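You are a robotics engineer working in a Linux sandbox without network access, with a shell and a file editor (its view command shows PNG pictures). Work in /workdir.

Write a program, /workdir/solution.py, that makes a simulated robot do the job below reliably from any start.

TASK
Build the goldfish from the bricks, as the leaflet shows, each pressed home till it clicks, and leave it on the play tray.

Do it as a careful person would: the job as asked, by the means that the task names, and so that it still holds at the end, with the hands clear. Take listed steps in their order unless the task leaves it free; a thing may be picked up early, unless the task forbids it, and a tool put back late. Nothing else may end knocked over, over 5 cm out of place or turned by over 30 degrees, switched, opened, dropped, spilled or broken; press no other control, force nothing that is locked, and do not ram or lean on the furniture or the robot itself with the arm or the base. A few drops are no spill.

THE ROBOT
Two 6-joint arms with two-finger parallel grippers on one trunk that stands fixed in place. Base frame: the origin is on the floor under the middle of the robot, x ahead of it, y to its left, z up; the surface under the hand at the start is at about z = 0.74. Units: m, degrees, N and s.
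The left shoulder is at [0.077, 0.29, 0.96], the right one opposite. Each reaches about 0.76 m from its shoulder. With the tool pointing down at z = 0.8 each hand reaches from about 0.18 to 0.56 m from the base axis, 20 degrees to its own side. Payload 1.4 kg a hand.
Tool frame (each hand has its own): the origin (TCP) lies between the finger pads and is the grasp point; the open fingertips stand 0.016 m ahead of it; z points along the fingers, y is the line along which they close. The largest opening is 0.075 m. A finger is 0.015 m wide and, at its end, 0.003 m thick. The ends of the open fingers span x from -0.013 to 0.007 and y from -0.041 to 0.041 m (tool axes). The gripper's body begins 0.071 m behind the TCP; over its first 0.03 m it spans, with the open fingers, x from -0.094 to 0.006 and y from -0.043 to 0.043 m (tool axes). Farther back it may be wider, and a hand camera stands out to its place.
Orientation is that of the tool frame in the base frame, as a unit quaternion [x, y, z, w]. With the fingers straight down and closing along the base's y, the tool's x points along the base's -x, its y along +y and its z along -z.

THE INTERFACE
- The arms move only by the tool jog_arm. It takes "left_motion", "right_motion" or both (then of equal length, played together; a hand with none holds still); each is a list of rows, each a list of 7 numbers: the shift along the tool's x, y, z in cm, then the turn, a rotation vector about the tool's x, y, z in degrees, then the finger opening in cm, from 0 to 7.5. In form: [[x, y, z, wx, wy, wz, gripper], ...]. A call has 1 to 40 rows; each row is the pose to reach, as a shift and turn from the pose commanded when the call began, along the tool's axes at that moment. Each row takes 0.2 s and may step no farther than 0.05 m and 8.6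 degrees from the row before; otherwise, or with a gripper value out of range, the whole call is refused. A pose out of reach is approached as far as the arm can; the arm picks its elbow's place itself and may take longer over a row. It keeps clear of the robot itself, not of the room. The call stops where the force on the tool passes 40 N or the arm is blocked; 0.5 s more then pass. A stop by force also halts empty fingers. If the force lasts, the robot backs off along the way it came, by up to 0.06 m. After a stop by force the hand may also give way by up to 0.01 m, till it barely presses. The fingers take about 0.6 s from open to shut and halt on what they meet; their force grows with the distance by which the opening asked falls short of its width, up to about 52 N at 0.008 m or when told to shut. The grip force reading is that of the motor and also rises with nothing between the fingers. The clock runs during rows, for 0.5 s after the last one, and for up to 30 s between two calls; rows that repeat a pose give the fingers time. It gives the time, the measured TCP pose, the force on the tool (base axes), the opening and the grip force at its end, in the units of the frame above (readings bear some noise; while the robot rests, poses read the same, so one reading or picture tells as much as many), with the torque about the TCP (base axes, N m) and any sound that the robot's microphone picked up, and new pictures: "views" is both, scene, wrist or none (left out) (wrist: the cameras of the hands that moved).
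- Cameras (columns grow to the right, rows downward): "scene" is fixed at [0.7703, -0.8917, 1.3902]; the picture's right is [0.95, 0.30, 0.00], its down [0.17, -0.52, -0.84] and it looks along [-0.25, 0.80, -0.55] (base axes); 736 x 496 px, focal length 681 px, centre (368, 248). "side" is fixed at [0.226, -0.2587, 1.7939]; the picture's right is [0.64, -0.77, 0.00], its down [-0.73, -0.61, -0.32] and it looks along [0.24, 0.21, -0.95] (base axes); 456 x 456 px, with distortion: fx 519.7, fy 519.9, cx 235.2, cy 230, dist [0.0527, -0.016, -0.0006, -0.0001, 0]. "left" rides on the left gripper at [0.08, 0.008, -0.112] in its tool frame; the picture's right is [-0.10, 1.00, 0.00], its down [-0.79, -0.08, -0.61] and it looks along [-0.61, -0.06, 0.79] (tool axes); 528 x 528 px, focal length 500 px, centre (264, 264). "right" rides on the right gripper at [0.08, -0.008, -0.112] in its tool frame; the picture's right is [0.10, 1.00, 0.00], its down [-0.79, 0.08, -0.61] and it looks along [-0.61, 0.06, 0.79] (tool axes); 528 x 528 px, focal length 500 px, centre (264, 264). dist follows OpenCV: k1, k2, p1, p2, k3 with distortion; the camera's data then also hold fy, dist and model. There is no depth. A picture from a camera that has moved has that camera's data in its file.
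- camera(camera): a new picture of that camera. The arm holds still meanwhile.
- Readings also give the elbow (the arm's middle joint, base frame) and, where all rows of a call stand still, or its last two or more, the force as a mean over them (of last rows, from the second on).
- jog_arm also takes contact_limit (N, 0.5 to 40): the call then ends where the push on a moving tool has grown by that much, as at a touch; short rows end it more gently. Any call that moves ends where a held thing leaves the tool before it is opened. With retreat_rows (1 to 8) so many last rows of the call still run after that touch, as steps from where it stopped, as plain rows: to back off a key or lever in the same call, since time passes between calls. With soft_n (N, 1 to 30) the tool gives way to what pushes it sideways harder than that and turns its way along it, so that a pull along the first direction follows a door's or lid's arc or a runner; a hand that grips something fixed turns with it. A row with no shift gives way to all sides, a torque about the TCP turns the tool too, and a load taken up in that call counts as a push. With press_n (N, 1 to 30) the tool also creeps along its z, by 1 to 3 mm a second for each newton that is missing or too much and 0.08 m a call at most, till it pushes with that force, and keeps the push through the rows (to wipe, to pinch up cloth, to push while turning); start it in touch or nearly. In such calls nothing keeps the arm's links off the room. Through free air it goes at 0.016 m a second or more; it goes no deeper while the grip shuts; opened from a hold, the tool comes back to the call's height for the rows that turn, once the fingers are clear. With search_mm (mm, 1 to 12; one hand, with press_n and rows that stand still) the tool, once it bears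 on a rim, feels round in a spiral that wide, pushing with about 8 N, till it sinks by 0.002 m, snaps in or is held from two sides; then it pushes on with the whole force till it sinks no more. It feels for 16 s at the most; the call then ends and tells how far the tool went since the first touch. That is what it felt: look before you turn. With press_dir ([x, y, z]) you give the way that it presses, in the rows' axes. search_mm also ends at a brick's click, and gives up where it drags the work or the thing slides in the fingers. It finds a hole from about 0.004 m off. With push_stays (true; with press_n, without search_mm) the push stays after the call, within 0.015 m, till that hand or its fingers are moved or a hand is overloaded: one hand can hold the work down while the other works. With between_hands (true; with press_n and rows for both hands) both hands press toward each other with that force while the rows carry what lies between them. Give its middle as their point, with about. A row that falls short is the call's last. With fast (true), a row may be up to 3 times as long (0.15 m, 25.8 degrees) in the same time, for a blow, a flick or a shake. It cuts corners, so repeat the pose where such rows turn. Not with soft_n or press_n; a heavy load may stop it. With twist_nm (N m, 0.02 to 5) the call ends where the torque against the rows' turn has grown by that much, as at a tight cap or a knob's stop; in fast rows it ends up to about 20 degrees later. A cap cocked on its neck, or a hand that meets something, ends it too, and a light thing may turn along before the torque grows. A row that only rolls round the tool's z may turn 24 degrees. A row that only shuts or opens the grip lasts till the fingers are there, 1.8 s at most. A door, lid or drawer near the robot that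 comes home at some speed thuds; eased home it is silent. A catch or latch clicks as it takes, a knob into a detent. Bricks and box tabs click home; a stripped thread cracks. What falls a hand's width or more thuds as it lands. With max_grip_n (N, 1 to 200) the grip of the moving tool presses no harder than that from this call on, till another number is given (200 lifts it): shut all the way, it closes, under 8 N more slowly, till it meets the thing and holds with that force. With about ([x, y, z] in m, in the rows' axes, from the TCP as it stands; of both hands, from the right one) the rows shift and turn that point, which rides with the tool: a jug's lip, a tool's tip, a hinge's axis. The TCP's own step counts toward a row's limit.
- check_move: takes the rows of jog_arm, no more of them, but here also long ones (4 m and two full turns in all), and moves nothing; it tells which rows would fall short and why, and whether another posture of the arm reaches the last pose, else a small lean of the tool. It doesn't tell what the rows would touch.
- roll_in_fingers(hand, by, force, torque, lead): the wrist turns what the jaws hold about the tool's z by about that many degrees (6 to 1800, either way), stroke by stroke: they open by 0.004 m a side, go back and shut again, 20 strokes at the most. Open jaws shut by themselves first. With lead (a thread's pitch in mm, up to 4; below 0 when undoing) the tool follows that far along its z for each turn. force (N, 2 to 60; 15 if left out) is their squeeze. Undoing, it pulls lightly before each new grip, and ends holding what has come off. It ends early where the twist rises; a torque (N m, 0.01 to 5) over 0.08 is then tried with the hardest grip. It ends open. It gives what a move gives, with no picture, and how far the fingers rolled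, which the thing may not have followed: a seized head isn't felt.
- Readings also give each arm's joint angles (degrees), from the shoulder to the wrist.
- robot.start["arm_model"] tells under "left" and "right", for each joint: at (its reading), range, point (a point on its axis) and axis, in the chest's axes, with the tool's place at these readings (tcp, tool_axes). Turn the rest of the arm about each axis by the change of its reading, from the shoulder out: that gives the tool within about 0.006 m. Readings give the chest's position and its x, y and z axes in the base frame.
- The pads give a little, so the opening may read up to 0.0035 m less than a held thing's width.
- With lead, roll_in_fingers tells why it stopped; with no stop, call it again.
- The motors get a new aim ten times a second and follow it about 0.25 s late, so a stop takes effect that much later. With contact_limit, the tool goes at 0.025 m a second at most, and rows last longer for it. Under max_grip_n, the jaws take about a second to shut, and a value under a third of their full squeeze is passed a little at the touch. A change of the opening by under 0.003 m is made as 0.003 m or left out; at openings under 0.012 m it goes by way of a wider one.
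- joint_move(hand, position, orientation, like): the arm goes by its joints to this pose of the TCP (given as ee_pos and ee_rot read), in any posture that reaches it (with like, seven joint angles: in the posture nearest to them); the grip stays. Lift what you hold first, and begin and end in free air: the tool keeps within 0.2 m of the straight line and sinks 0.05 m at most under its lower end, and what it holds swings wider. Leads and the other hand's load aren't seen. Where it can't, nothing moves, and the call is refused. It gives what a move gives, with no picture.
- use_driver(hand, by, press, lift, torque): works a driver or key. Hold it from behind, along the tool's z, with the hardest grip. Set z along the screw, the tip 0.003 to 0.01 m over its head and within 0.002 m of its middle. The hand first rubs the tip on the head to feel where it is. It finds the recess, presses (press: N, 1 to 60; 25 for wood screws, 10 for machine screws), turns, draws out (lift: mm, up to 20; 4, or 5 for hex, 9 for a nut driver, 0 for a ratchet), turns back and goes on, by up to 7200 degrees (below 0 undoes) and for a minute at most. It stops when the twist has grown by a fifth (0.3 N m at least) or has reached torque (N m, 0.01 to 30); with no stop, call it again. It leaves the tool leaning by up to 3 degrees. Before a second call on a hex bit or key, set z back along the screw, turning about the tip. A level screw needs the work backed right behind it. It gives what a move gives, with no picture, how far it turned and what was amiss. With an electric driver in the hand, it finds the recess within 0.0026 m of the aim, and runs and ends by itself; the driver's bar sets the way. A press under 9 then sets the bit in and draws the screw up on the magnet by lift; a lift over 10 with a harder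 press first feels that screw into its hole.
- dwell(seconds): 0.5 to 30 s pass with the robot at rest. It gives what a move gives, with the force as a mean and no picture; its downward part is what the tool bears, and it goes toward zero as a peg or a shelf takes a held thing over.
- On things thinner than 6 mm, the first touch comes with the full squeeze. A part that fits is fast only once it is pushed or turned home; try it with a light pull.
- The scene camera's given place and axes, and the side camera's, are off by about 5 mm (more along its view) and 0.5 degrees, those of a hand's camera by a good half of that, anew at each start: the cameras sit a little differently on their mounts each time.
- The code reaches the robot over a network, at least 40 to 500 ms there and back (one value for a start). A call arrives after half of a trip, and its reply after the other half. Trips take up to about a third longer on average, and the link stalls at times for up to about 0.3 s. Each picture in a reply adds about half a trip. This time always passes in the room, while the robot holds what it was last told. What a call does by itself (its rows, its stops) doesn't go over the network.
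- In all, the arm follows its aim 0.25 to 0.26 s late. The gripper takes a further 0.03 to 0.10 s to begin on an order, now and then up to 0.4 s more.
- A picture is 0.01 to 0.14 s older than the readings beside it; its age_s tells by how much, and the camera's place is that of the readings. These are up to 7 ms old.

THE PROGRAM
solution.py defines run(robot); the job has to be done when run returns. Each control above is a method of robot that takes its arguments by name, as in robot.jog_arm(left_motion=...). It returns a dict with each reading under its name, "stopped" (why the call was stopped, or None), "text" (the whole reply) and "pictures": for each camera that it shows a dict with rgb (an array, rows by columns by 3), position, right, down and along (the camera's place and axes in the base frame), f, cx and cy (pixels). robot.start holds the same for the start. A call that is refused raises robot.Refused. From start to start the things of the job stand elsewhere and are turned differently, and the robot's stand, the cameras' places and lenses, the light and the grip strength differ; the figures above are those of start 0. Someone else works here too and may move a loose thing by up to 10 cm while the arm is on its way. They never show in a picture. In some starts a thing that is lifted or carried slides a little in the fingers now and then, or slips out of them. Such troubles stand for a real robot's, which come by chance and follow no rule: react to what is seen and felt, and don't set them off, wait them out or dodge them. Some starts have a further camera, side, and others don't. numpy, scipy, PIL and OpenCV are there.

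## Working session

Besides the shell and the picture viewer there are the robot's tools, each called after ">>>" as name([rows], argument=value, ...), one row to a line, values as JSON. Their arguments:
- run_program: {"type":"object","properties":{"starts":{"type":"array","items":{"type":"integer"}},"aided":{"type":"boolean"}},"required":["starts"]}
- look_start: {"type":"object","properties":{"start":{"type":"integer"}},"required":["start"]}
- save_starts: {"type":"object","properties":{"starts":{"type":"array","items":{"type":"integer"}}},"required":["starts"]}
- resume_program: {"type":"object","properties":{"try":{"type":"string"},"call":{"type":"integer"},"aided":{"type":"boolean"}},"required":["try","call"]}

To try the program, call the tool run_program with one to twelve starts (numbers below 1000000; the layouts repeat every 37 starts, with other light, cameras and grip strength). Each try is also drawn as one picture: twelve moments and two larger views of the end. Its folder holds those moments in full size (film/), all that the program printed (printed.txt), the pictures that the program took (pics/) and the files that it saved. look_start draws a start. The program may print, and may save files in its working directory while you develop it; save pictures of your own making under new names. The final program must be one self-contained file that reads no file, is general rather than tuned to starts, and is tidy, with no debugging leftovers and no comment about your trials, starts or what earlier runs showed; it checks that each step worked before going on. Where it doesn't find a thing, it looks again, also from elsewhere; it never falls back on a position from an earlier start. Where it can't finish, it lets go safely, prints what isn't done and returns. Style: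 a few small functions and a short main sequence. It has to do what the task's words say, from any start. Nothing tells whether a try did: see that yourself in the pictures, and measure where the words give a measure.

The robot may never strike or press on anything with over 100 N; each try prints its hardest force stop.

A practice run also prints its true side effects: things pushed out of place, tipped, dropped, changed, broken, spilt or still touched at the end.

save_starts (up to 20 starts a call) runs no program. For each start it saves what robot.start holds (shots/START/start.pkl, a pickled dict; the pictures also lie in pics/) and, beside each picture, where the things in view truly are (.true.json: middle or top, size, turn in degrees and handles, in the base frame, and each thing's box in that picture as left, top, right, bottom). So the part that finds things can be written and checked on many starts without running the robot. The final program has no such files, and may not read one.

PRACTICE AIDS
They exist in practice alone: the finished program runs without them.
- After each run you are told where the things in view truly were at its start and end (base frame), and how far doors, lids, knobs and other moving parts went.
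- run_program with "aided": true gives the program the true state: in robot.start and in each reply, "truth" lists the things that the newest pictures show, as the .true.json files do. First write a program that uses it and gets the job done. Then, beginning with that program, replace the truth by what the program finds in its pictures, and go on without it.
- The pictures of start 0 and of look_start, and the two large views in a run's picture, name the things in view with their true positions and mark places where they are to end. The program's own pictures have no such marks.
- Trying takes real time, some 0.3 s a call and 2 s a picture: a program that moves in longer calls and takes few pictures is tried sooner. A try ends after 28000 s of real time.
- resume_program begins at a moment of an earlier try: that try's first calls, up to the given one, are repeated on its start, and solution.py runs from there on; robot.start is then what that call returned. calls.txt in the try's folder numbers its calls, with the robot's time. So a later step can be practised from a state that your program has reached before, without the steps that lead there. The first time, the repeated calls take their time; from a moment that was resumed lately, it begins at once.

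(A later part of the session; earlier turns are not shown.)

```bash
cd /workdir && cat src/d_plan.py && cat src/z_main.py
```

```text
# ---------------------------------------------------------------- planning grips

TILTS = (-12, -5, 2, 9, 16, 23, 30, 36, 42, 47)
STEEPEST_FIT, LONGEST_LEVER, CLASP = 25, 0.009, 0.035
CAMERA, TRUNK = np.array([0.08, 0, -0.112, 1]), (0.195, 0.22)
TAIL_ROOT, HEAD_ROOT = -0.058, 0.033  # Along the base plate. A hard push beyond them may prise the fish apart.


@cache
def hand_points(shut, wide, grow):
    """Points on the gripper's body, its camera and its fingers as they open from `shut` to `wide`."""
    points = []
    for z in np.r_[16:-14:-3, -14:-60:-7] / 1000:
        flare = np.interp(-z, [-0.016, 0.014, 0.038, 0.056], [-0.0066, -0.032, -0.064, -0.083])
        thick = np.interp(-z, [-0.016, 0.0114, 0.03, 0.056], [0.0026, 0.0075, 0.0147, 0.03])
        points += [(x, side * y, z) for x in np.linspace(flare - grow, 0.006 + grow, 5)
                   for y in np.linspace(shut / 2 - 0.001, wide / 2 + thick + grow, 3) for side in (1, -1)]
    body = np.mgrid[-0.1:0.014:7j, -0.06:0.06:7j, -0.1:-0.058:2j]
    camera = np.mgrid[0.066:0.112:4j, -0.028:0.028:4j, -0.144:-0.1:4j]
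    wrist = np.mgrid[-0.12:0.03:2j, -0.075:0.075:2j, -0.18:0:1j]
    return np.vstack([points, *(grid.reshape(3, -1).T for grid in (body, camera, wrist))])


def clear_of(parts, points, grow=0.0):
    return not any(shape.touches(apply(inv(pose), points), grow) for shape, pose in parts)


def hidden_share(things, shape, pose, cameras):
    """For each camera position, how much of a brick the things hide."""
    spots = apply(pose, shape.middle + shape.extent * list(product((-0.7, 0.7), (-0.7, 0.7), [0.3])))
    return np.mean([np.any([other.hides(apply(inv(place), cameras), apply(inv(place), spot), 0.002)
                            for other, place in things], axis=0) for spot in spots], axis=0)


def hindrance(scene, brick, pose, tools):
    """For each tool pose, the cost of not seeing all of the brick, and of a fingertip that may meet the tray's rim."""
    cameras = (tools @ CAMERA)[..., :3].reshape(-1, 3)
    hidden = hidden_share(scene.things(brick), brick.shape, pose, cameras).reshape(tools.shape[:-2])
    gaps = np.abs(TRAY_HALF - np.abs(apply(inv(scene.tray) @ pose, brick.shape.corners)[:, :2])).min(0)
    crowded = np.abs(tools[..., :3, 1] @ scene.tray[:3, :2]) @ np.interp(gaps, [0.009, 0.015], [4, 0])
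    return 12 * hidden ** 2 + crowded * (tools[..., 2, 3] + FINGERTIP * tools[..., 2, 2] < TRAY_TOP + PLATE)


class Grip:
    """A way to hold something: the tool's pose in the thing's axes, and how awkward that is."""

    def __init__(self, yaw, tilt, tip, width, cost, play=0.007, above=0.0):
        self.yaw, self.tilt, self.width, self.wide = yaw, tilt, width, min(width + 2 * play, WIDEST)
        self.tip = np.array(tip) + 0.006 * abs(np.sin(np.radians(tilt))) * UP
        self.pose = frame(pointing(yaw, tilt), self.tip) @ flat(0, 0, -FINGERTIP)
        self.approach, self.by_stud, self.midway = raised(self.pose, above), above < 0, not above and tip[2] > PLATE
        self.cost = cost + min((tilt - 6) ** 2 / 400, abs(tilt - 6) / 10)

    def wear(self, options):
        """Makes this grip and those like it dearer, so that a fresh try tends to go another way."""
        for grip in [self] + [option for option in options if option.yaw == self.yaw]:
            grip.cost += 0.35


def tabulate(options, pose=np.eye(4)):
    """The tool poses and the costs of these grips on a thing at this pose."""
    return pose @ np.array([grip.pose for grip in options]), np.array([grip.cost for grip in options])


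@cache
def grips(shape):
    """The ways to take an upright brick by its sides; an eye may be taken by its stud, too."""
    found = []
    for yaw in range(0, 360, 30 if shape.form == 'round' else 90):
        length, width = 2 * shape.extent[:2][::-1 if yaw % 180 else 1]
        by_lip = shape.form == 'slope' and yaw % 180
        heights = [0.0012] if shape.height == PLATE or by_lip else [0.007] if shape is EYE else [0.007, 0.011]
        shifts = (0, -0.008, 0.008) if length > 0.04 else (0, -0.002, 0.002) if length < 0.02 else (0,)
        for tilt, height, shift in product(TILTS, heights, shifts):
            tip = turn('z', yaw) @ (shift, 0, height)
            found.append(Grip(yaw, tilt, tip, width, 0.3 * (height > 0.01) + 0.4 * (width > 0.04) + 2 * bool(by_lip)))
        if shape is EYE:
            tip = (shape.height + 0.0002) * UP
            found += [Grip(yaw, tilt, tip, 2 * STUD_RADIUS, 1.5 + abs(tilt) / 10, 0.009, -0.0035)
                      for tilt in TILTS if abs(tilt) < 20]
    return found


def tipping_tilts(shape):
    """The steepest tilts with which to set a brick down, the best first. A plate has to be tipped beyond its edge."""
    return [60] * (shape.height == PLATE) + [max(TILTS)]


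def leftover_lean(tilt, steepest):
    """How far a brick that is held at this tilt still leans when the hand has turned it as upright as it can."""
    return tilt - np.clip(tilt, -36, steepest)


@cache
def odd_grips(shape):
    """The ways to take a brick by its sides from any direction, at need only by one end."""
    found = []
    for yaw, tilt in product(range(0, 360, 15 if shape.form == 'round' else 90), range(-175, 180, 8)):
        length, width = 2 * shape.extent[:2][::-1 if yaw % 180 else 1]
        height = PLATE if shape.form == 'slope' and yaw % 180 else shape.height
        way = pointing(yaw, tilt)[:, 2]
        inside = min(length / norm(way[:2]), height / abs(way[2])) / 2
        tips = [((0.012 - inside) * way, 0), ((0.006 - inside) * way, 1.5)] \
            + [((0.005 - length / 2) * unit(way * (1, 1, 0)), 3)] * (shape.form != 'round')
        futile = max(abs(leftover_lean(tilt, tipping_tilts(shape)[0])) - 35, 0) / 5
        found += [Grip(yaw, tilt, tip + (height / 2 - 0.006 * norm(way[:2])) * UP, width, cost + futile, 0.005)
                  for tip, cost in tips]
    return found


def bears_hard_push(spot):
    return TAIL_ROOT - 0.001 < spot[0] < HEAD_ROOT


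class Step:
    """One brick of the leaflet: the studs that take it, the ways off its neighbours and the grips that fit there."""

    def __init__(self, shape, place, earlier):
        self.shape, self.place, self.balks = shape, place, 0
        self.near = [(other, inv(place) @ pose) for other, pose in alone(BASE) + earlier]
        studs = np.vstack([apply(pose, np.insert(other.studs, 2, other.height, 1)) for other, pose in self.near])
        self.studs = studs[(np.abs(studs) < (*shape.extent[:2], 0.001)).all(1)]
        overhang = max(TAIL_ROOT - apply(place, self.studs.mean(0))[0], 0)
        self.centre = self.studs.mean(0) + overhang * place[0, :3]
        top = (*self.centre[:2].clip(shape.studs.min(0), shape.studs.max(0)), shape.height + STUD_HEIGHT + 0.001)
        presses = [(top, 0.0)] + [((shape.extent[0], 0, PLATE + 0.009), 0.0)] * bool(overhang) \
            + [((-PITCH / 4, 0, PLATE), CLASP)] * (shape.form == 'slope' and not overhang)
        self.presses = [(apply(place, np.array(spot)), width) for spot, width in presses]
        flanks = shape.edges[:, :3] * (1, 1, 0) + PLATE / 2 * UP
        ways = np.array([(1, 0, 0), (-1, 0, 0), (0, 1, 0), (0, -1, 0)])
        self.leans = [lean for lean in 0.3 * np.ptp(self.studs, axis=0) * ways
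                      if norm(lean) > 0.001 and bears_hard_push(apply(place, self.centre + lean))]
        level = [(other, pose) for other, pose in self.near if abs(pose[2, 3]) < 0.001]
        self.ways = ways[[not clear_of(level, flanks - 0.002 * way) for way in ways]]
        self.grips = [grip for grip in grips(shape) if grip.tilt < STEEPEST_FIT
                      and self.lever(grip) < LONGEST_LEVER and self.allows(grip, 0.001)]
        self.tools = np.array([grip.pose for grip in self.grips])
        self.drawbacks = np.array([60 * self.lever(grip) + self.tightness(grip) for grip in self.grips])

    def costs(self):
        return self.drawbacks + [grip.cost for grip in self.grips]

    def lever(self, grip):
        return norm((grip.tip - self.centre)[:2])

    def tightness(self, grip):
        return sum(cost for margin, cost in ((0.002, 2), (0.003, 0.7)) if grip.midway and not self.allows(grip, margin))

    def allows(self, grip, margin):
        """A grip midway up a brick needs its margin downward as well."""
        return self.suits(raised(grip.pose, -margin * grip.midway), grip.width, margin)

    def suits(self, tool, width, margin=0.0):
        """Whether the hand, at this pose in the brick's axes, keeps off what is built already."""
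        return clear_of(self.near, apply(tool, hand_points(width, width + 0.004, margin)))


def strain(arm, tools):
    """How awkward it is for an arm to work at each tool pose and a little above it; infinite if it can't."""
    tools = arm.as_read(tools)
    spare = np.minimum(leeway(arm.hand, tools), leeway(arm.hand, raised(tools, 0.025)) + 0.3)
    spare *= (np.abs(tools @ CAMERA)[..., :2] > TRUNK).any(-1)
    return np.interp(spare, [0.45, 1, 1.6], [7, 1, 0], left=np.inf)


def cheapest(costs):
    """The indices of the finite costs, the lowest first."""
    order = np.argsort(costs, axis=None)[:np.isfinite(costs).sum()]
    return zip(*np.unravel_index(order, np.shape(costs)))


def seat_costs(arm, step, base):
    """By grip, the cost of fitting a brick. Into a corner it has to be drawn along the plane of the arm."""
    seat = base @ step.place
    slants = step.ways @ seat[:3, :3].T @ arm.swing(seat)[:, 0]
    crosswise = min(slants.max(initial=0), -slants.min(initial=0))
    askew = inverse(arm.hand, seat @ step.tools)[:, 4]
    return strain(arm, seat @ step.tools) + step.costs() + 15 * crosswise + (askew / 20) ** 2


def direct_costs(scene, step, pose):
    """By arm, spin and grip: the cost of taking a brick from `pose` to its seat without changing the grip."""
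    sources = spins(step.shape, pose)[:, None] @ step.tools
    seats = np.array([seat_costs(arm, step, scene.base) for arm in scene.arms])
    seats[seats > seats.min() + max(3.5, 2.5 * step.balks)] = np.inf
    fussy = 6 * np.array([grip.by_stud for grip in step.grips])  # These close best across the plane of the arm.
    return np.array([strain(arm, sources) + seat + fussy * np.abs(sources[..., :3, 1] @ arm.swing(pose)[:, 0])
                     for arm, seat in zip(scene.arms, seats)])


def direct_route(scene, step, brick, pose):
    """Arm, grip and source pose for fitting the brick in one go if it lay at `pose`, or None."""
    extra = hindrance(scene, brick, pose, spins(step.shape, pose)[:, None] @ step.tools)
    for hand, spin, number in cheapest(direct_costs(scene, step, pose) + np.where(extra < 5, extra, np.inf)):
        grip, source = step.grips[number], spins(step.shape, pose)[spin]
        if scene.room_for(grip, source, brick) and scene.room_for(grip, scene.base @ step.place, brick, model=False):
            return scene.arms[hand], grip, source
    return None


def ferry_route(scene, brick, options, target):
    """Arm, grip and source pose for moving a loose brick to the target, or None."""
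    tools, costs = tabulate(options)
    sources = spins(brick.shape, brick.pose)
    costs = costs + hindrance(scene, brick, brick.pose, sources[:, None] @ tools)
    costs = [strain(arm, sources[:, None] @ tools) + strain(arm, target @ tools) + costs for arm in scene.arms]
    for hand, spin, number in cheapest(np.array(costs)):
        if scene.room_for(options[number], sources[spin], brick) and scene.room_for(options[number], target, brick):
            return scene.arms[hand], options[number], sources[spin]
    return None


def detour(scene, step, brick):
    """A route to a free spot from which the brick can be fitted in one go, and the pose for it there, if any."""
    stops, cramped = scene.free_places(brick, yaw_of(scene.base) + np.arange(0, brick.shape.period, 30))
    options = [grip for grip in grips(brick.shape) if norm(grip.tip[:2]) < 0.001 and not grip.by_stud]
    tools, costs = tabulate(options)
    sources = spins(brick.shape, brick.pose)[:, None] @ tools
    extra = hindrance(scene, brick, brick.pose, sources)
    fetch = [(strain(arm, sources) + extra).min(0) + costs for arm in scene.arms]
    totals = [min((cost + strain(arm, stop @ tools)).min() for arm, cost in zip(scene.arms, fetch))
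              + direct_costs(scene, step, stop).min() + norm((stop - brick.pose)[:2, 3]) for stop in stops]
    for number, in cheapest(totals + cramped):
        route = ferry_route(scene, brick, options, stops[number])
        if route and direct_route(scene, step, brick, stops[number]):
            return route, stops[number]
    return None, None


def rescue_route(scene, brick):
    """Arm, grip and source pose for picking up a brick that lies awkwardly, from near its top if possible, or None."""
    options = odd_grips(brick.shape)
    tools, costs = tabulate(options, brick.pose)
    slant = np.interp(np.degrees(np.arccos(-tools[:, 2, 2].clip(-1, 1))), [42, 50], [0, 2], right=np.inf)
    costs += slant + hindrance(scene, brick, brick.pose, tools)
    for hand, number in cheapest(np.array([strain(arm, tools) + costs for arm in scene.arms])):
        if scene.room_for(options[number], brick.pose, brick):
            return scene.arms[hand], options[number], brick.pose
    return None


def leaning(load, angle):
    """A held brick's pose over the table when it leans between the fingers, with the camera off the table."""
    tool = inv(load.pose)
    lean = frame(tool[:3, :3] @ turn('y', angle) @ tool[:3, :3].T)
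    points = np.vstack([load.shape.edges[:, :3], apply(tool, CAMERA[:3] + (0.032, 0, 0.012))])
    return flat(*-apply(lean, load.shape.middle)[:2], -apply(lean, points)[:, 2].min()) @ lean


def parking_place(scene, arm):
    """A free pose on the tray at which the arm can set its brick down, and take it anew if it isn't upright yet."""
    load, tool, here = arm.load, inv(arm.load.pose), arm.tool()[:3, 3]
    places, cramped = scene.free_places(load, range(0, 360, 15))
    far = 4 * norm(places[:, :3, 3] - here, axis=1) + 12 * norm(places[:, :3, 3] - ROOT[arm.hand], axis=1)
    for steepest in tipping_tilts(load.shape):
        lean = leftover_lean(np.degrees(np.arctan2(-tool[2, 0], -tool[2, 2])), steepest)
        stops, anew = places @ leaning(load, lean), tool @ frame(turn('y', np.clip(lean, -76, 76)))
        points = np.vstack([apply(pose, hand_points(arm.width(), arm.width() + 0.014, 0.002)) for pose in (tool, anew)])
        for number, in cheapest(np.maximum(strain(arm, stops @ tool), strain(arm, stops @ anew)) + far + cramped):
            if scene.clear(apply(stops[number], points) + 0.004 * UP):
                return stops[number]
    raise Trouble(f"there is no room to set the {load.shape.name} down")


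def tamping_route(scene, spot, width):
    """Arm and grip for pressing the model down at a spot, by fingertips or by its sides; None if it is covered."""
    options = [Grip(yaw, tilt, spot, width, 0, *((0.007, 0.0) if width else (0.0023, 0.005)))
               for yaw in range(0, 360, 180 if width else 30) for tilt in TILTS[1:6]]
    tools, costs = tabulate(options)
    for hand, number in cheapest(np.array([strain(arm, scene.base @ tools) + costs
                                           + 3 * norm((arm.tool() - scene.base)[:3, 3]) for arm in scene.arms])):
        if scene.room_for(options[number], scene.base):
            return scene.arms[hand], options[number]
    return None


@cache
def plate_grips(built):
    """The ways to take the base plate by a short run of its studs, or by the fish if so many bricks are built in."""
    found = [Grip(yaw, tilt, place[:3, 3] + (shift, 0, 0.009), CLASP, 2 - 15 * place[2, 3])
             for (shape, place), yaw, tilt, shift in product(LEAFLET[4:built], (0, 180), TILTS, (-0.008, 0, 0.008))
             if shape.form == 'box' and shape.height > PLATE and len(shape.studs) > 2]
    for yaw, tilt, (x, y) in product(range(0, 360, 90), TILTS[1:7], BASE.studs):
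        if (np.abs((x, y)) + np.abs(turn('z', yaw)[:2, 1]) * PITCH < BASE.extent[:2]).all():
            tip = np.array([x, y, PLATE + 0.0004]) + turn('z', yaw) @ (0.004 * np.clip(tilt / 20, -1, 1), 0, 0)
            found.append(Grip(yaw, tilt, tip, 2 * (PITCH + STUD_RADIUS), 15 * np.hypot(x, y) + abs(tilt) / 15, 0.002))
    return found


def plate_route(scene, target):
    """Arm and grip for sliding the base plate to the target, or None."""
    options = plate_grips(len(scene.built) - 1)
    tools, costs = tabulate(options)
    bricks = [(shape, pose) for shape, pose in scene.things() if shape is not BASE]
    for hand, number in cheapest(np.array([strain(arm, scene.base @ tools) + strain(arm, target @ tools) + costs
                                           for arm in scene.arms])):
        grip = options[number]
        if clear_of(bricks, apply(scene.base @ grip.pose, hand_points(grip.width, grip.wide, 0.004))) \
                and scene.room_for(grip, target, model=False):
            return scene.arms[hand], grip
    return None


def workload(scene, steps):
    """A function that tells how much work the steps would be with the base plate at a given pose."""
    lying = [[brick.pose for brick in scene.loose if brick.shape is step.shape] for step in steps]
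    fetch = [[np.min([strain(arm, spins(step.shape, pose)[:, None] @ step.tools).min(0) for pose in poses]
                     + [np.full(len(step.grips), 2.5)], axis=0) + step.costs() for step, poses in zip(steps, lying)]
             for arm in scene.arms]
    tools = np.vstack([step.place @ step.tools for step in steps])
    firsts = np.cumsum([0] + [len(step.grips) for step in steps[:-1]])

    def work(base):
        costs = np.minimum(*(np.hstack(cost) + strain(arm, base @ tools) for arm, cost in zip(scene.arms, fetch)))
        return np.minimum.reduceat(costs, firsts).clip(None, 40).sum()
    return work


# ---------------------------------------------------------------- the job

PATIENCE, LONGEST = 20, 7200


def fetch(job, step):
    """Picks up the step's brick with a grip that suits its seat, moving it elsewhere first if need be."""
    scene = job.scene
    bricks = [brick for brick in scene.loose if brick.shape is step.shape]
    if not bricks:
        raise Trouble(f"no loose {step.shape.name} is to be seen")
    brick = min(bricks, key=lambda brick: (not brick.astray(), direct_costs(scene, step, brick.pose).min()))
    for _ in range(4):
        job.spot = brick.pose[:3, 3]
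        route = lean_of(brick.pose) < 20 and direct_route(scene, step, brick, brick.pose)
        if route:
            grip = route[1]
            return take(job, brick, route, lambda tool: grip.by_stud or step.suits(tool, grip.width))
        route, stop = (None, None) if brick.astray() else detour(scene, step, brick)
        step.balks += not (route or brick.astray())
        if not route and (brick.astray() or step.balks > 1):
            route = rescue_route(scene, brick) or make_room(job, brick)
        if not route:
            scene.loose = [other for other in scene.loose if norm((other.pose - brick.pose)[:3, 3]) > 0.09]
            raise Trouble(f"the {step.shape.name} can't be fetched from where it seems to lie")
        arm = take(job, brick, route)
        brick = put_down(scene, arm, parking_place(scene, arm) if stop is None else stop)
    raise Trouble(f"the {step.shape.name} can't be brought to its seat")


def lay_out(job):
    if not job.scene.loose:
        survey(job)
    shift_plate(job)


def add_brick(job, step):
    if step in job.left_to_do():
        if min(seat_costs(arm, step, job.scene.base).min() for arm in job.arms) > 6:
            shift_plate(job)
        arm = fetch(job, step)
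        Seating(job.scene, arm, step).finish()
        job.scene.built.append((step.shape, step.place))
        let_go(job.scene, arm)
    make_fast(job)


def free_hand(job):
    """Lifts the hand clear, finds the model anew and sets down what the hand holds."""
    scene, arm = job.scene, job.arm
    if arm.load and arm.width() > 0.004:
        arm.move(raised(arm.tool(), 0.03))
    else:
        let_go(scene, arm)
    try:
        locate_model(job, arm)
    finally:
        if arm.load:
            put_down(scene, arm, parking_place(scene, arm))


def recover(job, doubtful):
    """Frees the hand and finds things anew. Only a brick that stays missing or in doubt is taken to have tumbled."""
    near, job.arm.adrift = [job.arm.tool()[:3, 3], job.spot], True
    free_hand(job)
    job.scene.loose = [brick for brick in job.scene.loose if not brick.astray()]
    if missing(job, 0):
        survey(job, near)
    for shape in set(job.wanted()[:1]) & set(missing(job, 0.7 * doubtful)):
        survey(job, near, shape)
    shift_plate(job)


def persist(job, action, *details):
    """Carries an action out, starting over after each setback; tells whether it worked in the end."""
    for setbacks in range(PATIENCE):
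        if job.arm.reply['clock'] > LONGEST:
            break
        try:
            if setbacks and job.ready:
                recover(job, doubtful=setbacks % 2 == 0)
            action(job, *details)
            return True
        except (Trouble, job.robot.Refused) as trouble:
            print(f"Setback: {trouble}")
    return False


def withdraw(job):
    """Sets down what is still held and takes the hand away from the work."""
    for _ in range(3):
        with suppress(Trouble, job.robot.Refused):
            if job.arm.load or job.arm.opening == 0:
                free_hand(job)
            return travel(job.scene, job.arm, resting(job.arm.hand), WIDEST, look=False)


def run(robot):
    job = Job(robot)
    going = persist(job, prepare) and persist(job, lay_out)
    while going and job.left_to_do():
        going = persist(job, add_brick, job.next_step())
    if job.scene:
        withdraw(job)
    if job.left_to_do():
        print("Not done; still to be fitted:", ', '.join(shape.name for shape in job.wanted()))
    elif job.unclicked() > 0:
        print(f"All bricks are in place, but {job.unclicked()} of them weren't heard to click.")
    else:
        print("The goldfish is built.")
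```

```bash
cd /workdir && cat src/c_arm.py && cat src/f_job.py
```

```text
# ---------------------------------------------------------------- the arms

HANDS = ('left', 'right')
ROOT = {'left': np.array([0.06, 0.3, 0.96]), 'right': np.array([0.06, -0.3, 0.96])}
UPPER_ARM, FOREARM, WRIST, HAND = 0.264, 0.2522, 0.0741, 0.1662
FINGER_SET, SHOULDER_SET, ELBOW_SET, FINGERTIP = 0.044, 0.02, np.radians(13.76), 0.016
# Joints, in degrees: bearing, shoulder, elbow, wrist pitch, wrist side, roll.
LOWEST, HIGHEST = np.array([-140, -60, 20, -87, -87, -117]), np.array([140, 117, 170, 87, 87, 117])
RESERVE = np.array([10, 10, 17, 6, 15, 12])
STIFFNESS = np.array([80, 75, 75, 10, 10, 10])
LAG = np.array([0.28, 0.65, 0.5, 0.45, 0.6, 0.35])
RUN_UP = np.array([0, 2.2, 0, 2.0, 2.4, 2.0])
WIDEST = 0.075


class Trouble(Exception):
    """A step didn't work out."""


class Stopped(Trouble):
    """The robot ended a move by itself."""


def forward(hand, joints):
    bearing, shoulder, elbow, pitch, side, roll = np.radians(joints)
    out = np.array([np.cos(bearing), np.sin(bearing), 0])

    def link(angle):
        return np.sin(angle) * out + np.cos(angle) * UP

    total = shoulder + elbow + pitch
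    z = np.cos(side) * link(total) + np.sin(side) * np.array([-out[1], out[0], 0])
    x = np.cos(roll) * link(total + np.pi / 2) + np.sin(roll) * np.cross(z, link(total + np.pi / 2))
    wrist = ROOT[hand] + SHOULDER_SET * out + UPPER_ARM * link(shoulder) \
        + FOREARM * link(shoulder + elbow - ELBOW_SET) + WRIST * link(total)
    return frame(np.stack([x, np.cross(z, x), z], 1), wrist + HAND * z + FINGER_SET * x)


def inverse(hand, poses):
    """Joints for one or many tool poses; beyond reach, those of the stretched arm."""
    x, z = poses[..., :3, 0], poses[..., :3, 2]
    wrist = poses[..., :3, 3] - FINGER_SET * x - HAND * z - ROOT[hand]
    bearing = np.arctan2(wrist[..., 1], wrist[..., 0])
    c, s = np.cos(bearing), np.sin(bearing)
    (x_out, x_side, x_up), (z_out, z_side, z_up), (out, _, up) = (
        (v[..., 0] * c + v[..., 1] * s, v[..., 1] * c - v[..., 0] * s, v[..., 2]) for v in (x, z, wrist))
    total, side = np.arctan2(z_out, z_up) % (2 * np.pi), np.arcsin(np.clip(z_side, -1, 1))
    out, up = out - SHOULDER_SET - WRIST * np.sin(total), up - WRIST * np.cos(total)
    length = np.clip(np.hypot(out, up), 0.05, UPPER_ARM + FOREARM - 0.0012)
    elbow = np.arccos((length ** 2 - UPPER_ARM ** 2 - FOREARM ** 2) / (2 * UPPER_ARM * FOREARM)) + ELBOW_SET
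    shoulder = np.arctan2(out, up) - np.arccos((UPPER_ARM ** 2 + length ** 2 - FOREARM ** 2) / (2 * UPPER_ARM * length))
    roll = np.arctan2(x_side / np.cos(side), x_out * np.cos(total) - x_up * np.sin(total))
    return np.degrees(np.stack([bearing, shoulder, elbow, total - shoulder - elbow, side, roll], -1))


def leeway(hand, poses):
    """How far the joints keep from their limits, as a share of what they should keep in reserve."""
    joints = inverse(hand, poses)
    return (np.minimum(joints - LOWEST, HIGHEST - joints) / RESERVE).min(-1)


def jacobian(hand, joints, point):
    """How a point that rides with the tool shifts, and how the tool turns, for each radian of each joint."""
    here, columns = inv(forward(hand, joints)), []
    for step in np.eye(6) * 0.01:
        change = forward(hand, joints + step) @ here
        columns.append(np.r_[apply(change, point) - point, untwist(change)[3:]] / np.radians(0.01))
    return np.array(columns).T


def pointing(yaw, tilt):
    """Fingers down, the camera looking toward `yaw`, then tilted so that they point that way too."""
    return turn('ZY', [yaw, -tilt]) @ np.diag([-1.0, 1.0, -1.0])


def between(hand, start, end, stride):
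    """Even steps in the joints, none of which shifts the tool by much more than `stride`."""
    step = untwist(inv(forward(hand, start)) @ forward(hand, end))
    count = int(max(norm(step[:3]), norm(step[3:]) / 3, np.abs(end - start).max() / 200) / stride) + 1
    return [start + (end - start) * k / count for k in range(1, count + 1)]


class Arm:
    """One arm. Its poses are the readings, put right by what its camera has shown against the base plate."""

    def __init__(self, robot, hand):
        self.robot, self.hand, self.reply = robot, hand, robot.start
        self.error, self.offset, self.mount = np.eye(3), np.zeros(3), np.eye(4)
        self.command, self.adrift, self.lags = self.joints(), False, np.array([LAG, LAG])
        self.opening, self.load, self.clicks = WIDEST, None, 0

    def value(self, name):
        return self.reply[f'{self.hand}_{name}']

    def width(self):
        return self.value('grip_width')

    def reading(self):
        return frame(Rotation.from_quat(self.value('ee_rot')).as_matrix(), self.value('ee_pos'))

    def joints(self):
        return inverse(self.hand, self.reading())

    def swing(self, poses):
        x, y = poses[..., :2, 3].reshape(-1, 2).mean(0) - ROOT[self.hand][:2]
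        return np.array([(x, -y, 0), (y, x, 0), (0, 0, np.hypot(x, y))]) / np.hypot(x, y)

    def tool(self, joints=None):
        pose = frame(pos=self.offset) @ (self.reading() if joints is None else forward(self.hand, joints))
        return frame(self.swing(pose) @ self.error @ self.swing(pose).T @ pose[:3, :3], pose[:3, 3])

    def as_read(self, poses):
        """What the readings would be with the tool at one or many poses."""
        read, swing = poses.copy(), self.swing(poses)
        read[..., :3, :3] = swing @ self.error.T @ swing.T @ poses[..., :3, :3]
        read[..., :3, 3] -= self.offset
        return read

    def joints_for(self, pose):
        return inverse(self.hand, self.as_read(pose)).clip(LOWEST, HIGHEST)

    def level(self, pose, yaw=None):
        """Learns from the base plate, which lies flat on the tray but was seen at `pose`; returns where it is then."""
        seen, swing = inv(self.tool()) @ pose, self.swing(self.tool())
        fix = turn('z', yaw_of(pose) if yaw is None else yaw) @ pose[:3, :3].T
        self.error = swing.T @ fix @ swing @ self.error
        self.offset[2] += TRAY_TOP - (self.tool() @ seen)[2, 3]
        return self.tool() @ seen

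    def carried(self):
        return [(self.load.shape, self.tool() @ self.load.pose)] if self.load else []

    def view(self):
        picture = (self.reply.get('pictures') or {}).get(self.hand) \
            or self.robot.camera(camera=self.hand)['pictures'][self.hand]
        view = View(picture, self.tool() @ self.mount)
        view.cover_hand(self.mount, self.width())
        return view

    def reset(self):
        """In free air: makes the commanded pose, from which all rows count, a known one."""
        self.command, self.adrift = self.joints().clip(LOWEST + 1, HIGHEST - 1), False
        pose = forward(self.hand, self.command)
        self.reply = self.robot.joint_move(hand=self.hand, position=pose[:3, 3].tolist(),
                                           orientation=Rotation.from_matrix(pose[:3, :3]).as_quat().tolist())

    def play(self, path, opening=None, look=False):
        """Commands the joint positions one after another, in as many rows and calls as they need."""
        self.opening = self.opening if opening is None else float(np.clip(opening, 0, WIDEST))
        path = np.clip([self.command, *path], LOWEST, HIGHEST)
        path = [joints for start, end in zip(path, path[1:]) for joints in between(self.hand, start, end, 0.04)]
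        while path:
            batch, path, back = path[:40], path[40:], inv(forward(self.hand, self.command))
            steps = [untwist(back @ forward(self.hand, joints)) for joints in batch]
            rows = [np.r_[step[:3] * 100, np.degrees(step[3:]), self.opening * 100].tolist() for step in steps]
            options = {'views': 'wrist'} if look and not path else {}
            self.reply = self.robot.jog_arm(**{f'{self.hand}_motion': rows}, **options)
            self.command = batch[-1]
            heard = ' '.join(line for line in self.reply['text'].splitlines() if line.startswith('heard'))
            self.clicks += heard.count('click') - heard.count('pop')
            if self.reply['stopped'] or 'out of reach' in self.reply['text']:
                self.command, self.adrift = self.joints(), True
                raise Stopped(f"the {self.hand} arm was stopped: {self.reply['stopped'] or 'out of reach'}")

    def glide(self, path, opening=None, look=False, stride=0.032):
        """Moves through the joint positions, leading each joint by as much as its friction holds it back."""
        at, lead, rows, commands = self.joints(), np.zeros(6), [], []
        for start, end in zip([at, *path], path):
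            steps = [start, *between(self.hand, start, end, stride)]
            rows += [*steps[1:-1], 0.35 * steps[-2] + 0.65 * end, end]
        for joints in rows + rows[-1:]:
            moving = np.abs(joints - at) > 0.15
            lead, at = np.where(moving, LAG * np.sign(joints - at), lead), np.where(moving, joints, at)
            commands.append(joints + lead)
        self.play(commands, opening, look)

    def move(self, *poses, opening=None, look=False):
        self.glide([self.joints_for(pose) for pose in poses], opening, look, stride=0.014)

    def grip(self, opening):
        """Works the fingers once the arm bears on nothing; returns how wide they stand then."""
        if np.abs(self.command - self.joints()).max() > 2:
            self.relax()
        with suppress(Stopped):
            self.play([self.joints()] * 4, opening)
        return self.width()

    def axes(self):
        """As rows: outward in the plane of the arm, across that plane, and up."""
        return turn('z', self.joints()[0]).T

    def rates(self, point):
        """How a point shifts (m) and the tool turns (degrees) in these axes, for each degree of each joint."""
        shift, spin = np.split(jacobian(self.hand, self.joints(), point - self.offset), 2)
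        return np.vstack([np.radians(self.axes() @ shift), self.axes() @ spin])

    def nudge(self, turns, sides):
        """Turns joints by less than they stick: each backs off to the given side and comes in with a run-up."""
        sides, goal, which = sides * (turns != 0), self.joints() + turns, (np.int8(sides > 0), range(6))
        self.play([goal + sides * (share * RUN_UP - self.lags[which]) for share in (1, 0.7, 0.3, 0, 0)], look=True)
        short = np.clip(sides * (self.joints() - goal), -0.3, 0.3)
        self.lags[which] = np.clip(self.lags[which] + 0.3 * short, 0.4 * LAG, 1.6 * LAG)

    def bear(self, point, shift, force):
        """Shifts a point within the plane of the arm and then pushes there; both are given as (outward, up)."""
        rates, turns = self.rates(point), np.zeros(6)
        turns[1:4] = np.linalg.solve(rates[[0, 2, 4], 1:4], [*shift, 0])
        there = self.joints() + turns
        push = np.degrees(np.degrees(force @ rates[[0, 2]]) / STIFFNESS)
        if shift[1]:
            there += LAG * np.clip(turns / 0.3, -1, 1)
            path = [*np.linspace(self.command, there, 4)[1:], there + push / 2]
        else:
            path = np.linspace(self.command, there + push, 5)[1:-1]
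        self.play([*path, there + push, there + push], look=True)

    def press(self, pose, point, force):
        """Holds the tool to a pose while it pushes straight down at a point."""
        goal = self.joints_for(pose) - np.degrees(np.degrees(force * self.rates(point)[2]) / STIFFNESS)
        with suppress(Stopped):
            self.play([*np.linspace(self.command, goal, 5)[1:], goal], look=True)

    def relax(self):
        with suppress(Stopped):
            self.play(np.linspace(self.command, self.joints(), 3)[1:])


# ---------------------------------------------------------------- moving about and looking around

SURE = 0.42


class Job:
    """The robot's two arms, of which one works at a time, and what they know of the table."""

    def __init__(self, robot):
        self.robot, self.arms = robot, [Arm(robot, hand) for hand in HANDS]
        self.steps = [Step(*part, LEAFLET[:number]) for number, part in enumerate(LEAFLET)]
        self.scene, self.arm, self.chance = None, self.arms[0], np.random.default_rng(0)
        self.ready, self.excused, self.spot = False, 0, np.zeros(3)

    def done(self):
        return self.steps[:len(self.scene.built) - 1 if self.scene else 0]

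    def left_to_do(self):
        return self.steps[len(self.done()):]

    def wanted(self):
        return [step.shape for step in self.left_to_do()]

    def unclicked(self):
        """How many of the bricks that are built in weren't heard to click, or have popped loose since."""
        return len(self.done()) - sum(arm.clicks for arm in self.arms)

    def next_step(self):
        """The leaflet leaves the order of the eyes free, so the one that is easier to fit last goes last."""
        number, earlier = len(self.done()), self.scene.built[1:]
        if self.wanted()[:2] == [EYE, EYE]:
            pairs = [(Step(*a, earlier), Step(*b, earlier + [a])) for a, b in permutations(LEAFLET[number:number + 2])]
            self.steps[number:number + 2] = min(pairs, key=lambda pair: min(
                seat_costs(arm, pair[1], self.scene.base).min() for arm in self.arms))
        return self.steps[number]

    def use(self, arm):
        """Changes to this arm. A stop of the other one may have shifted its commanded pose meanwhile."""
        if arm is not self.arm:
            travel(self.scene, self.arm, resting(self.arm.hand), look=False)
            self.arm, arm.adrift = arm, True
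        return arm

    def overview(self):
        return View(self.robot.camera(camera='scene')['pictures']['scene'])


def resting(hand, aside=50):
    bearing = aside if hand == 'left' else -aside
    return frame(pointing(bearing, 0), ROOT[hand] + turn('z', bearing) @ (0.23, 0, 0))


def travel(scene, arm, goal, opening=None, look=True):
    """Takes the hand up, across and down to the goal, no higher than what stands in the way demands."""
    if arm.adrift:
        arm.reset()
    start, points = arm.tool(), hand_points(0.0, WIDEST, 0.0)
    if arm.load:
        points = np.vstack([points, apply(arm.load.pose, arm.load.shape.edges[::3, :3])])
    for level in np.arange(min(start[2, 3], goal[2, 3]), 1.0, 0.012).tolist() + [1.0]:
        way = [arm.joints_for(raised(pose, max(level - pose[2, 3], 0))) for pose in (start, goal)]
        if all(scene.clear(apply(arm.tool(joints), points), grow=0.011) for joints in between(arm.hand, *way, 0.014)):
            break
    path = [joints for joints, pose in zip(way, (start, goal)) if level > pose[2, 3] + 0.002]
    arm.glide(path + [arm.joints_for(goal)], opening, look)
    short = untwist(inv(forward(arm.hand, arm.command)) @ arm.reading())
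    if norm(short[:3]) > 0.025 or norm(short[3:]) > 0.1:
        arm.adrift = True
        raise Trouble(f"the {arm.hand} arm didn't get where it was sent")


@cache
def lookouts(hand):
    """Tool poses well above the bricks from which the hand's camera sees the table."""
    grid = product(range(-60, 61, 12), (0.16, 0.22, 0.28, 0.34, 0.4, 0.46), (-0.065, -0.015), range(-60, 61, 30),
                   (-15, 0, 15, 30))
    poses = np.array([frame(pointing(bearing + aside, tilt), ROOT[hand] + turn('z', bearing) @ (out, 0, height))
                      for bearing, out, height, aside, tilt in grid])
    return poses[(leeway(hand, poses) > 0.8) & (inverse(hand, poses)[:, 1] > -10)]


def overlook(job, points, weights, arms):
    """The view from a lookout, seldom the same, that shows much of the weighted points; also how well it shows each."""
    options = []
    for arm in arms:
        poses = lookouts(arm.hand)
        blank, into = View(job.robot.start['pictures'][arm.hand]), inv(poses @ arm.mount)
        blank.cover_hand(arm.mount, arm.width() if arm.load else WIDEST)
        local = points @ into[:, :3, :3].transpose(0, 2, 1) + into[:, None, :3, 3]
        window = cv2.distanceTransform(blank.free, cv2.DIST_L2, 3)
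        margin = sample(window, blank.pixels(local)) * local[..., 2] / blank.focal
        shown = np.interp(margin, [0.006, 0.028], [0, 1]) * np.interp(norm(local, axis=2), [0.34, 0.56], [1, 0])
        shown *= job.scene.unhidden(points, (poses @ CAMERA)[:, :3])
        worth = shown @ weights * job.chance.uniform(0.85, 1, len(poses)) * (1 if arm is job.arm else 0.7)
        best = next(number for number in np.argsort(-worth)
                    if job.scene.clear(apply(raised(poses[number], -0.03), hand_points(0.0, WIDEST, 0.0))))
        options.append((worth[best], arm, poses[best], shown[best]))
    _, arm, pose, shown = max(options, key=lambda option: option[0])
    travel(job.scene, job.use(arm), pose, None if arm.load else WIDEST)
    return arm.view(), shown


def locate_model(job, arm):
    """Finds the base plate with this arm's camera, helped by the fixed one, and levels the arm on it."""
    scene = job.scene
    for _ in range(5):
        studs = apply(scene.base, np.insert(BASE.studs, 2, PLATE, 1))
        view, _ = overlook(job, studs, np.ones(len(studs)), [arm])
        pose, merit = find_model(view, scene.tray, scene.built, scene.base, arm.carried())
        if merit > SURE and lean_of(pose) < 10:
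            unmoved = not job.ready and abs(yaw_of(inv(scene.base) @ pose)) < 7
            scene.base = arm.level(pose, yaw_of(scene.base) if unmoved else None)
            return scene.base
        view = job.overview()
        pose, merit = find_model(view, scene.tray, scene.built, scene.base)
        scene.base = view.grounded(pose) if merit > 0.25 else scene.base
    raise Trouble("the base plate isn't to be seen")


def missing(job, least):
    """The shapes of which too few loose bricks are known with at least this score."""
    sure = [brick.shape for brick in job.scene.loose if brick.score > least]
    return [shape for shape in dict.fromkeys(job.wanted()) if sure.count(shape) < job.wanted().count(shape)]


def note_bricks(job, view):
    """Adds the loose bricks that a picture shows upright on the table to what is known."""
    scene, masks = job.scene, colour_masks(view, job.scene.tray)
    for shape, place in scene.built[1:]:
        masks[shape.colour] &= 1 - silhouette(view, apply(scene.base @ place, shape.edges[:, :3]), 10)
    seen = [Brick(brick.shape, on_table(brick.pose), brick.score) for colour, mask in masks.items()
            for brick in detect(view, mask, [shape for shape in dict.fromkeys(job.wanted()) if shape.colour == colour])]
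    plate = [(BASE, scene.base)]
    scene.merge([brick for brick in seen if clear_of(plate, brick.pose[None, :3, 3], 0.004)], job.wanted())


def note_stray(job, view, shape):
    """Looks in a picture for a brick that may have fallen over or onto something."""
    scene, masks = job.scene, colour_masks(view, job.scene.tray)
    base, merit = fit_model(view, masks, scene.built, scene.base)
    things = [(other, (base if merit > SURE else scene.base) @ place) for other, place in scene.built] \
        + [(brick.shape, fit(view, alone(brick.shape), brick.pose, HELD, reach=20)[0])
           for brick in scene.loose if brick.score > 0.7 or brick.shape is not shape]
    scene.merge(list(detect_stray(view, masks[shape.colour], shape, things)), job.wanted())


def survey(job, near=(), stray=None):
    """Looks over the tray and around it, first near the given points, until all bricks or the stray one are found."""
    grid = np.mgrid[-0.42:0.42:29j, -0.27:0.12:14j, 0:1].reshape(3, -1).T
    points, weights = apply(job.scene.tray, grid), np.where((np.abs(grid[:, :2]) < TRAY_HALF).all(1), 1, 0.04)
    if near:
        weights = np.sqrt(weights) * sum(np.exp(-norm((points - spot)[:, :2], axis=1) / 0.05) for spot in near)
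    for count in range(14):
        view, shown = overlook(job, points, weights, job.arms)
        weights *= 1 - 0.85 * shown
        note_bricks(job, view)
        if stray in missing(job, 0.7):
            note_stray(job, view, stray)
        if not any(stray in (shape, None) for shape in missing(job, 0.7 - 0.012 * count)):
            return


def find_work(job):
    """The tray and the base plate as the fixed camera shows them; if it doesn't, the arms turn out of its way."""
    view = View(job.robot.start['pictures']['scene'])
    for aside, least in ((50, 1), (100, 1), (25, 0.9), (75, 0.8), (50, 0.7)):
        tray, clear = find_tray(view)
        base, merit = find_model(view, tray, alone(BASE), tray)
        if min(clear / 0.48, merit / 0.28) > least:
            return tray, view.grounded(base)
        for arm in job.arms:
            arm.glide([arm.joints_for(resting(arm.hand, aside))])
        view = job.overview()
    raise Trouble("the tray with the base plate isn't to be seen")


def prepare(job):
    """Finds the cameras' places on the hands, the tray and the base plate, and makes both arms agree on that."""
    for arm in job.arms:
        first = calibrate(View(job.robot.start['pictures'][arm.hand]), Arm(job.robot, arm.hand).reading(), WIDEST)
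        arm.reset()
        arm.glide([arm.joints_for(resting(arm.hand))], WIDEST, look=True)
        second = calibrate(View(arm.reply['pictures'][arm.hand]), arm.reading(), arm.width())
        arm.mount = max(first, second, key=merit_of)[0]
    scene = job.scene = Scene(job.arms, *find_work(job))
    fixed, left, right = [scene.base[:3, 3]] + [locate_model(job, arm)[:3, 3] for arm in job.arms]
    apart, shift = ((gap if norm(gap) < 0.04 else 0 * gap) for gap in (right - left, left - fixed))
    job.arms[0].offset += apart / 2
    job.arms[1].offset -= apart / 2
    scene.base, scene.tray = frame(pos=-apart / 2) @ scene.base, frame(pos=shift + apart / 2) @ scene.tray
    job.ready = True
```

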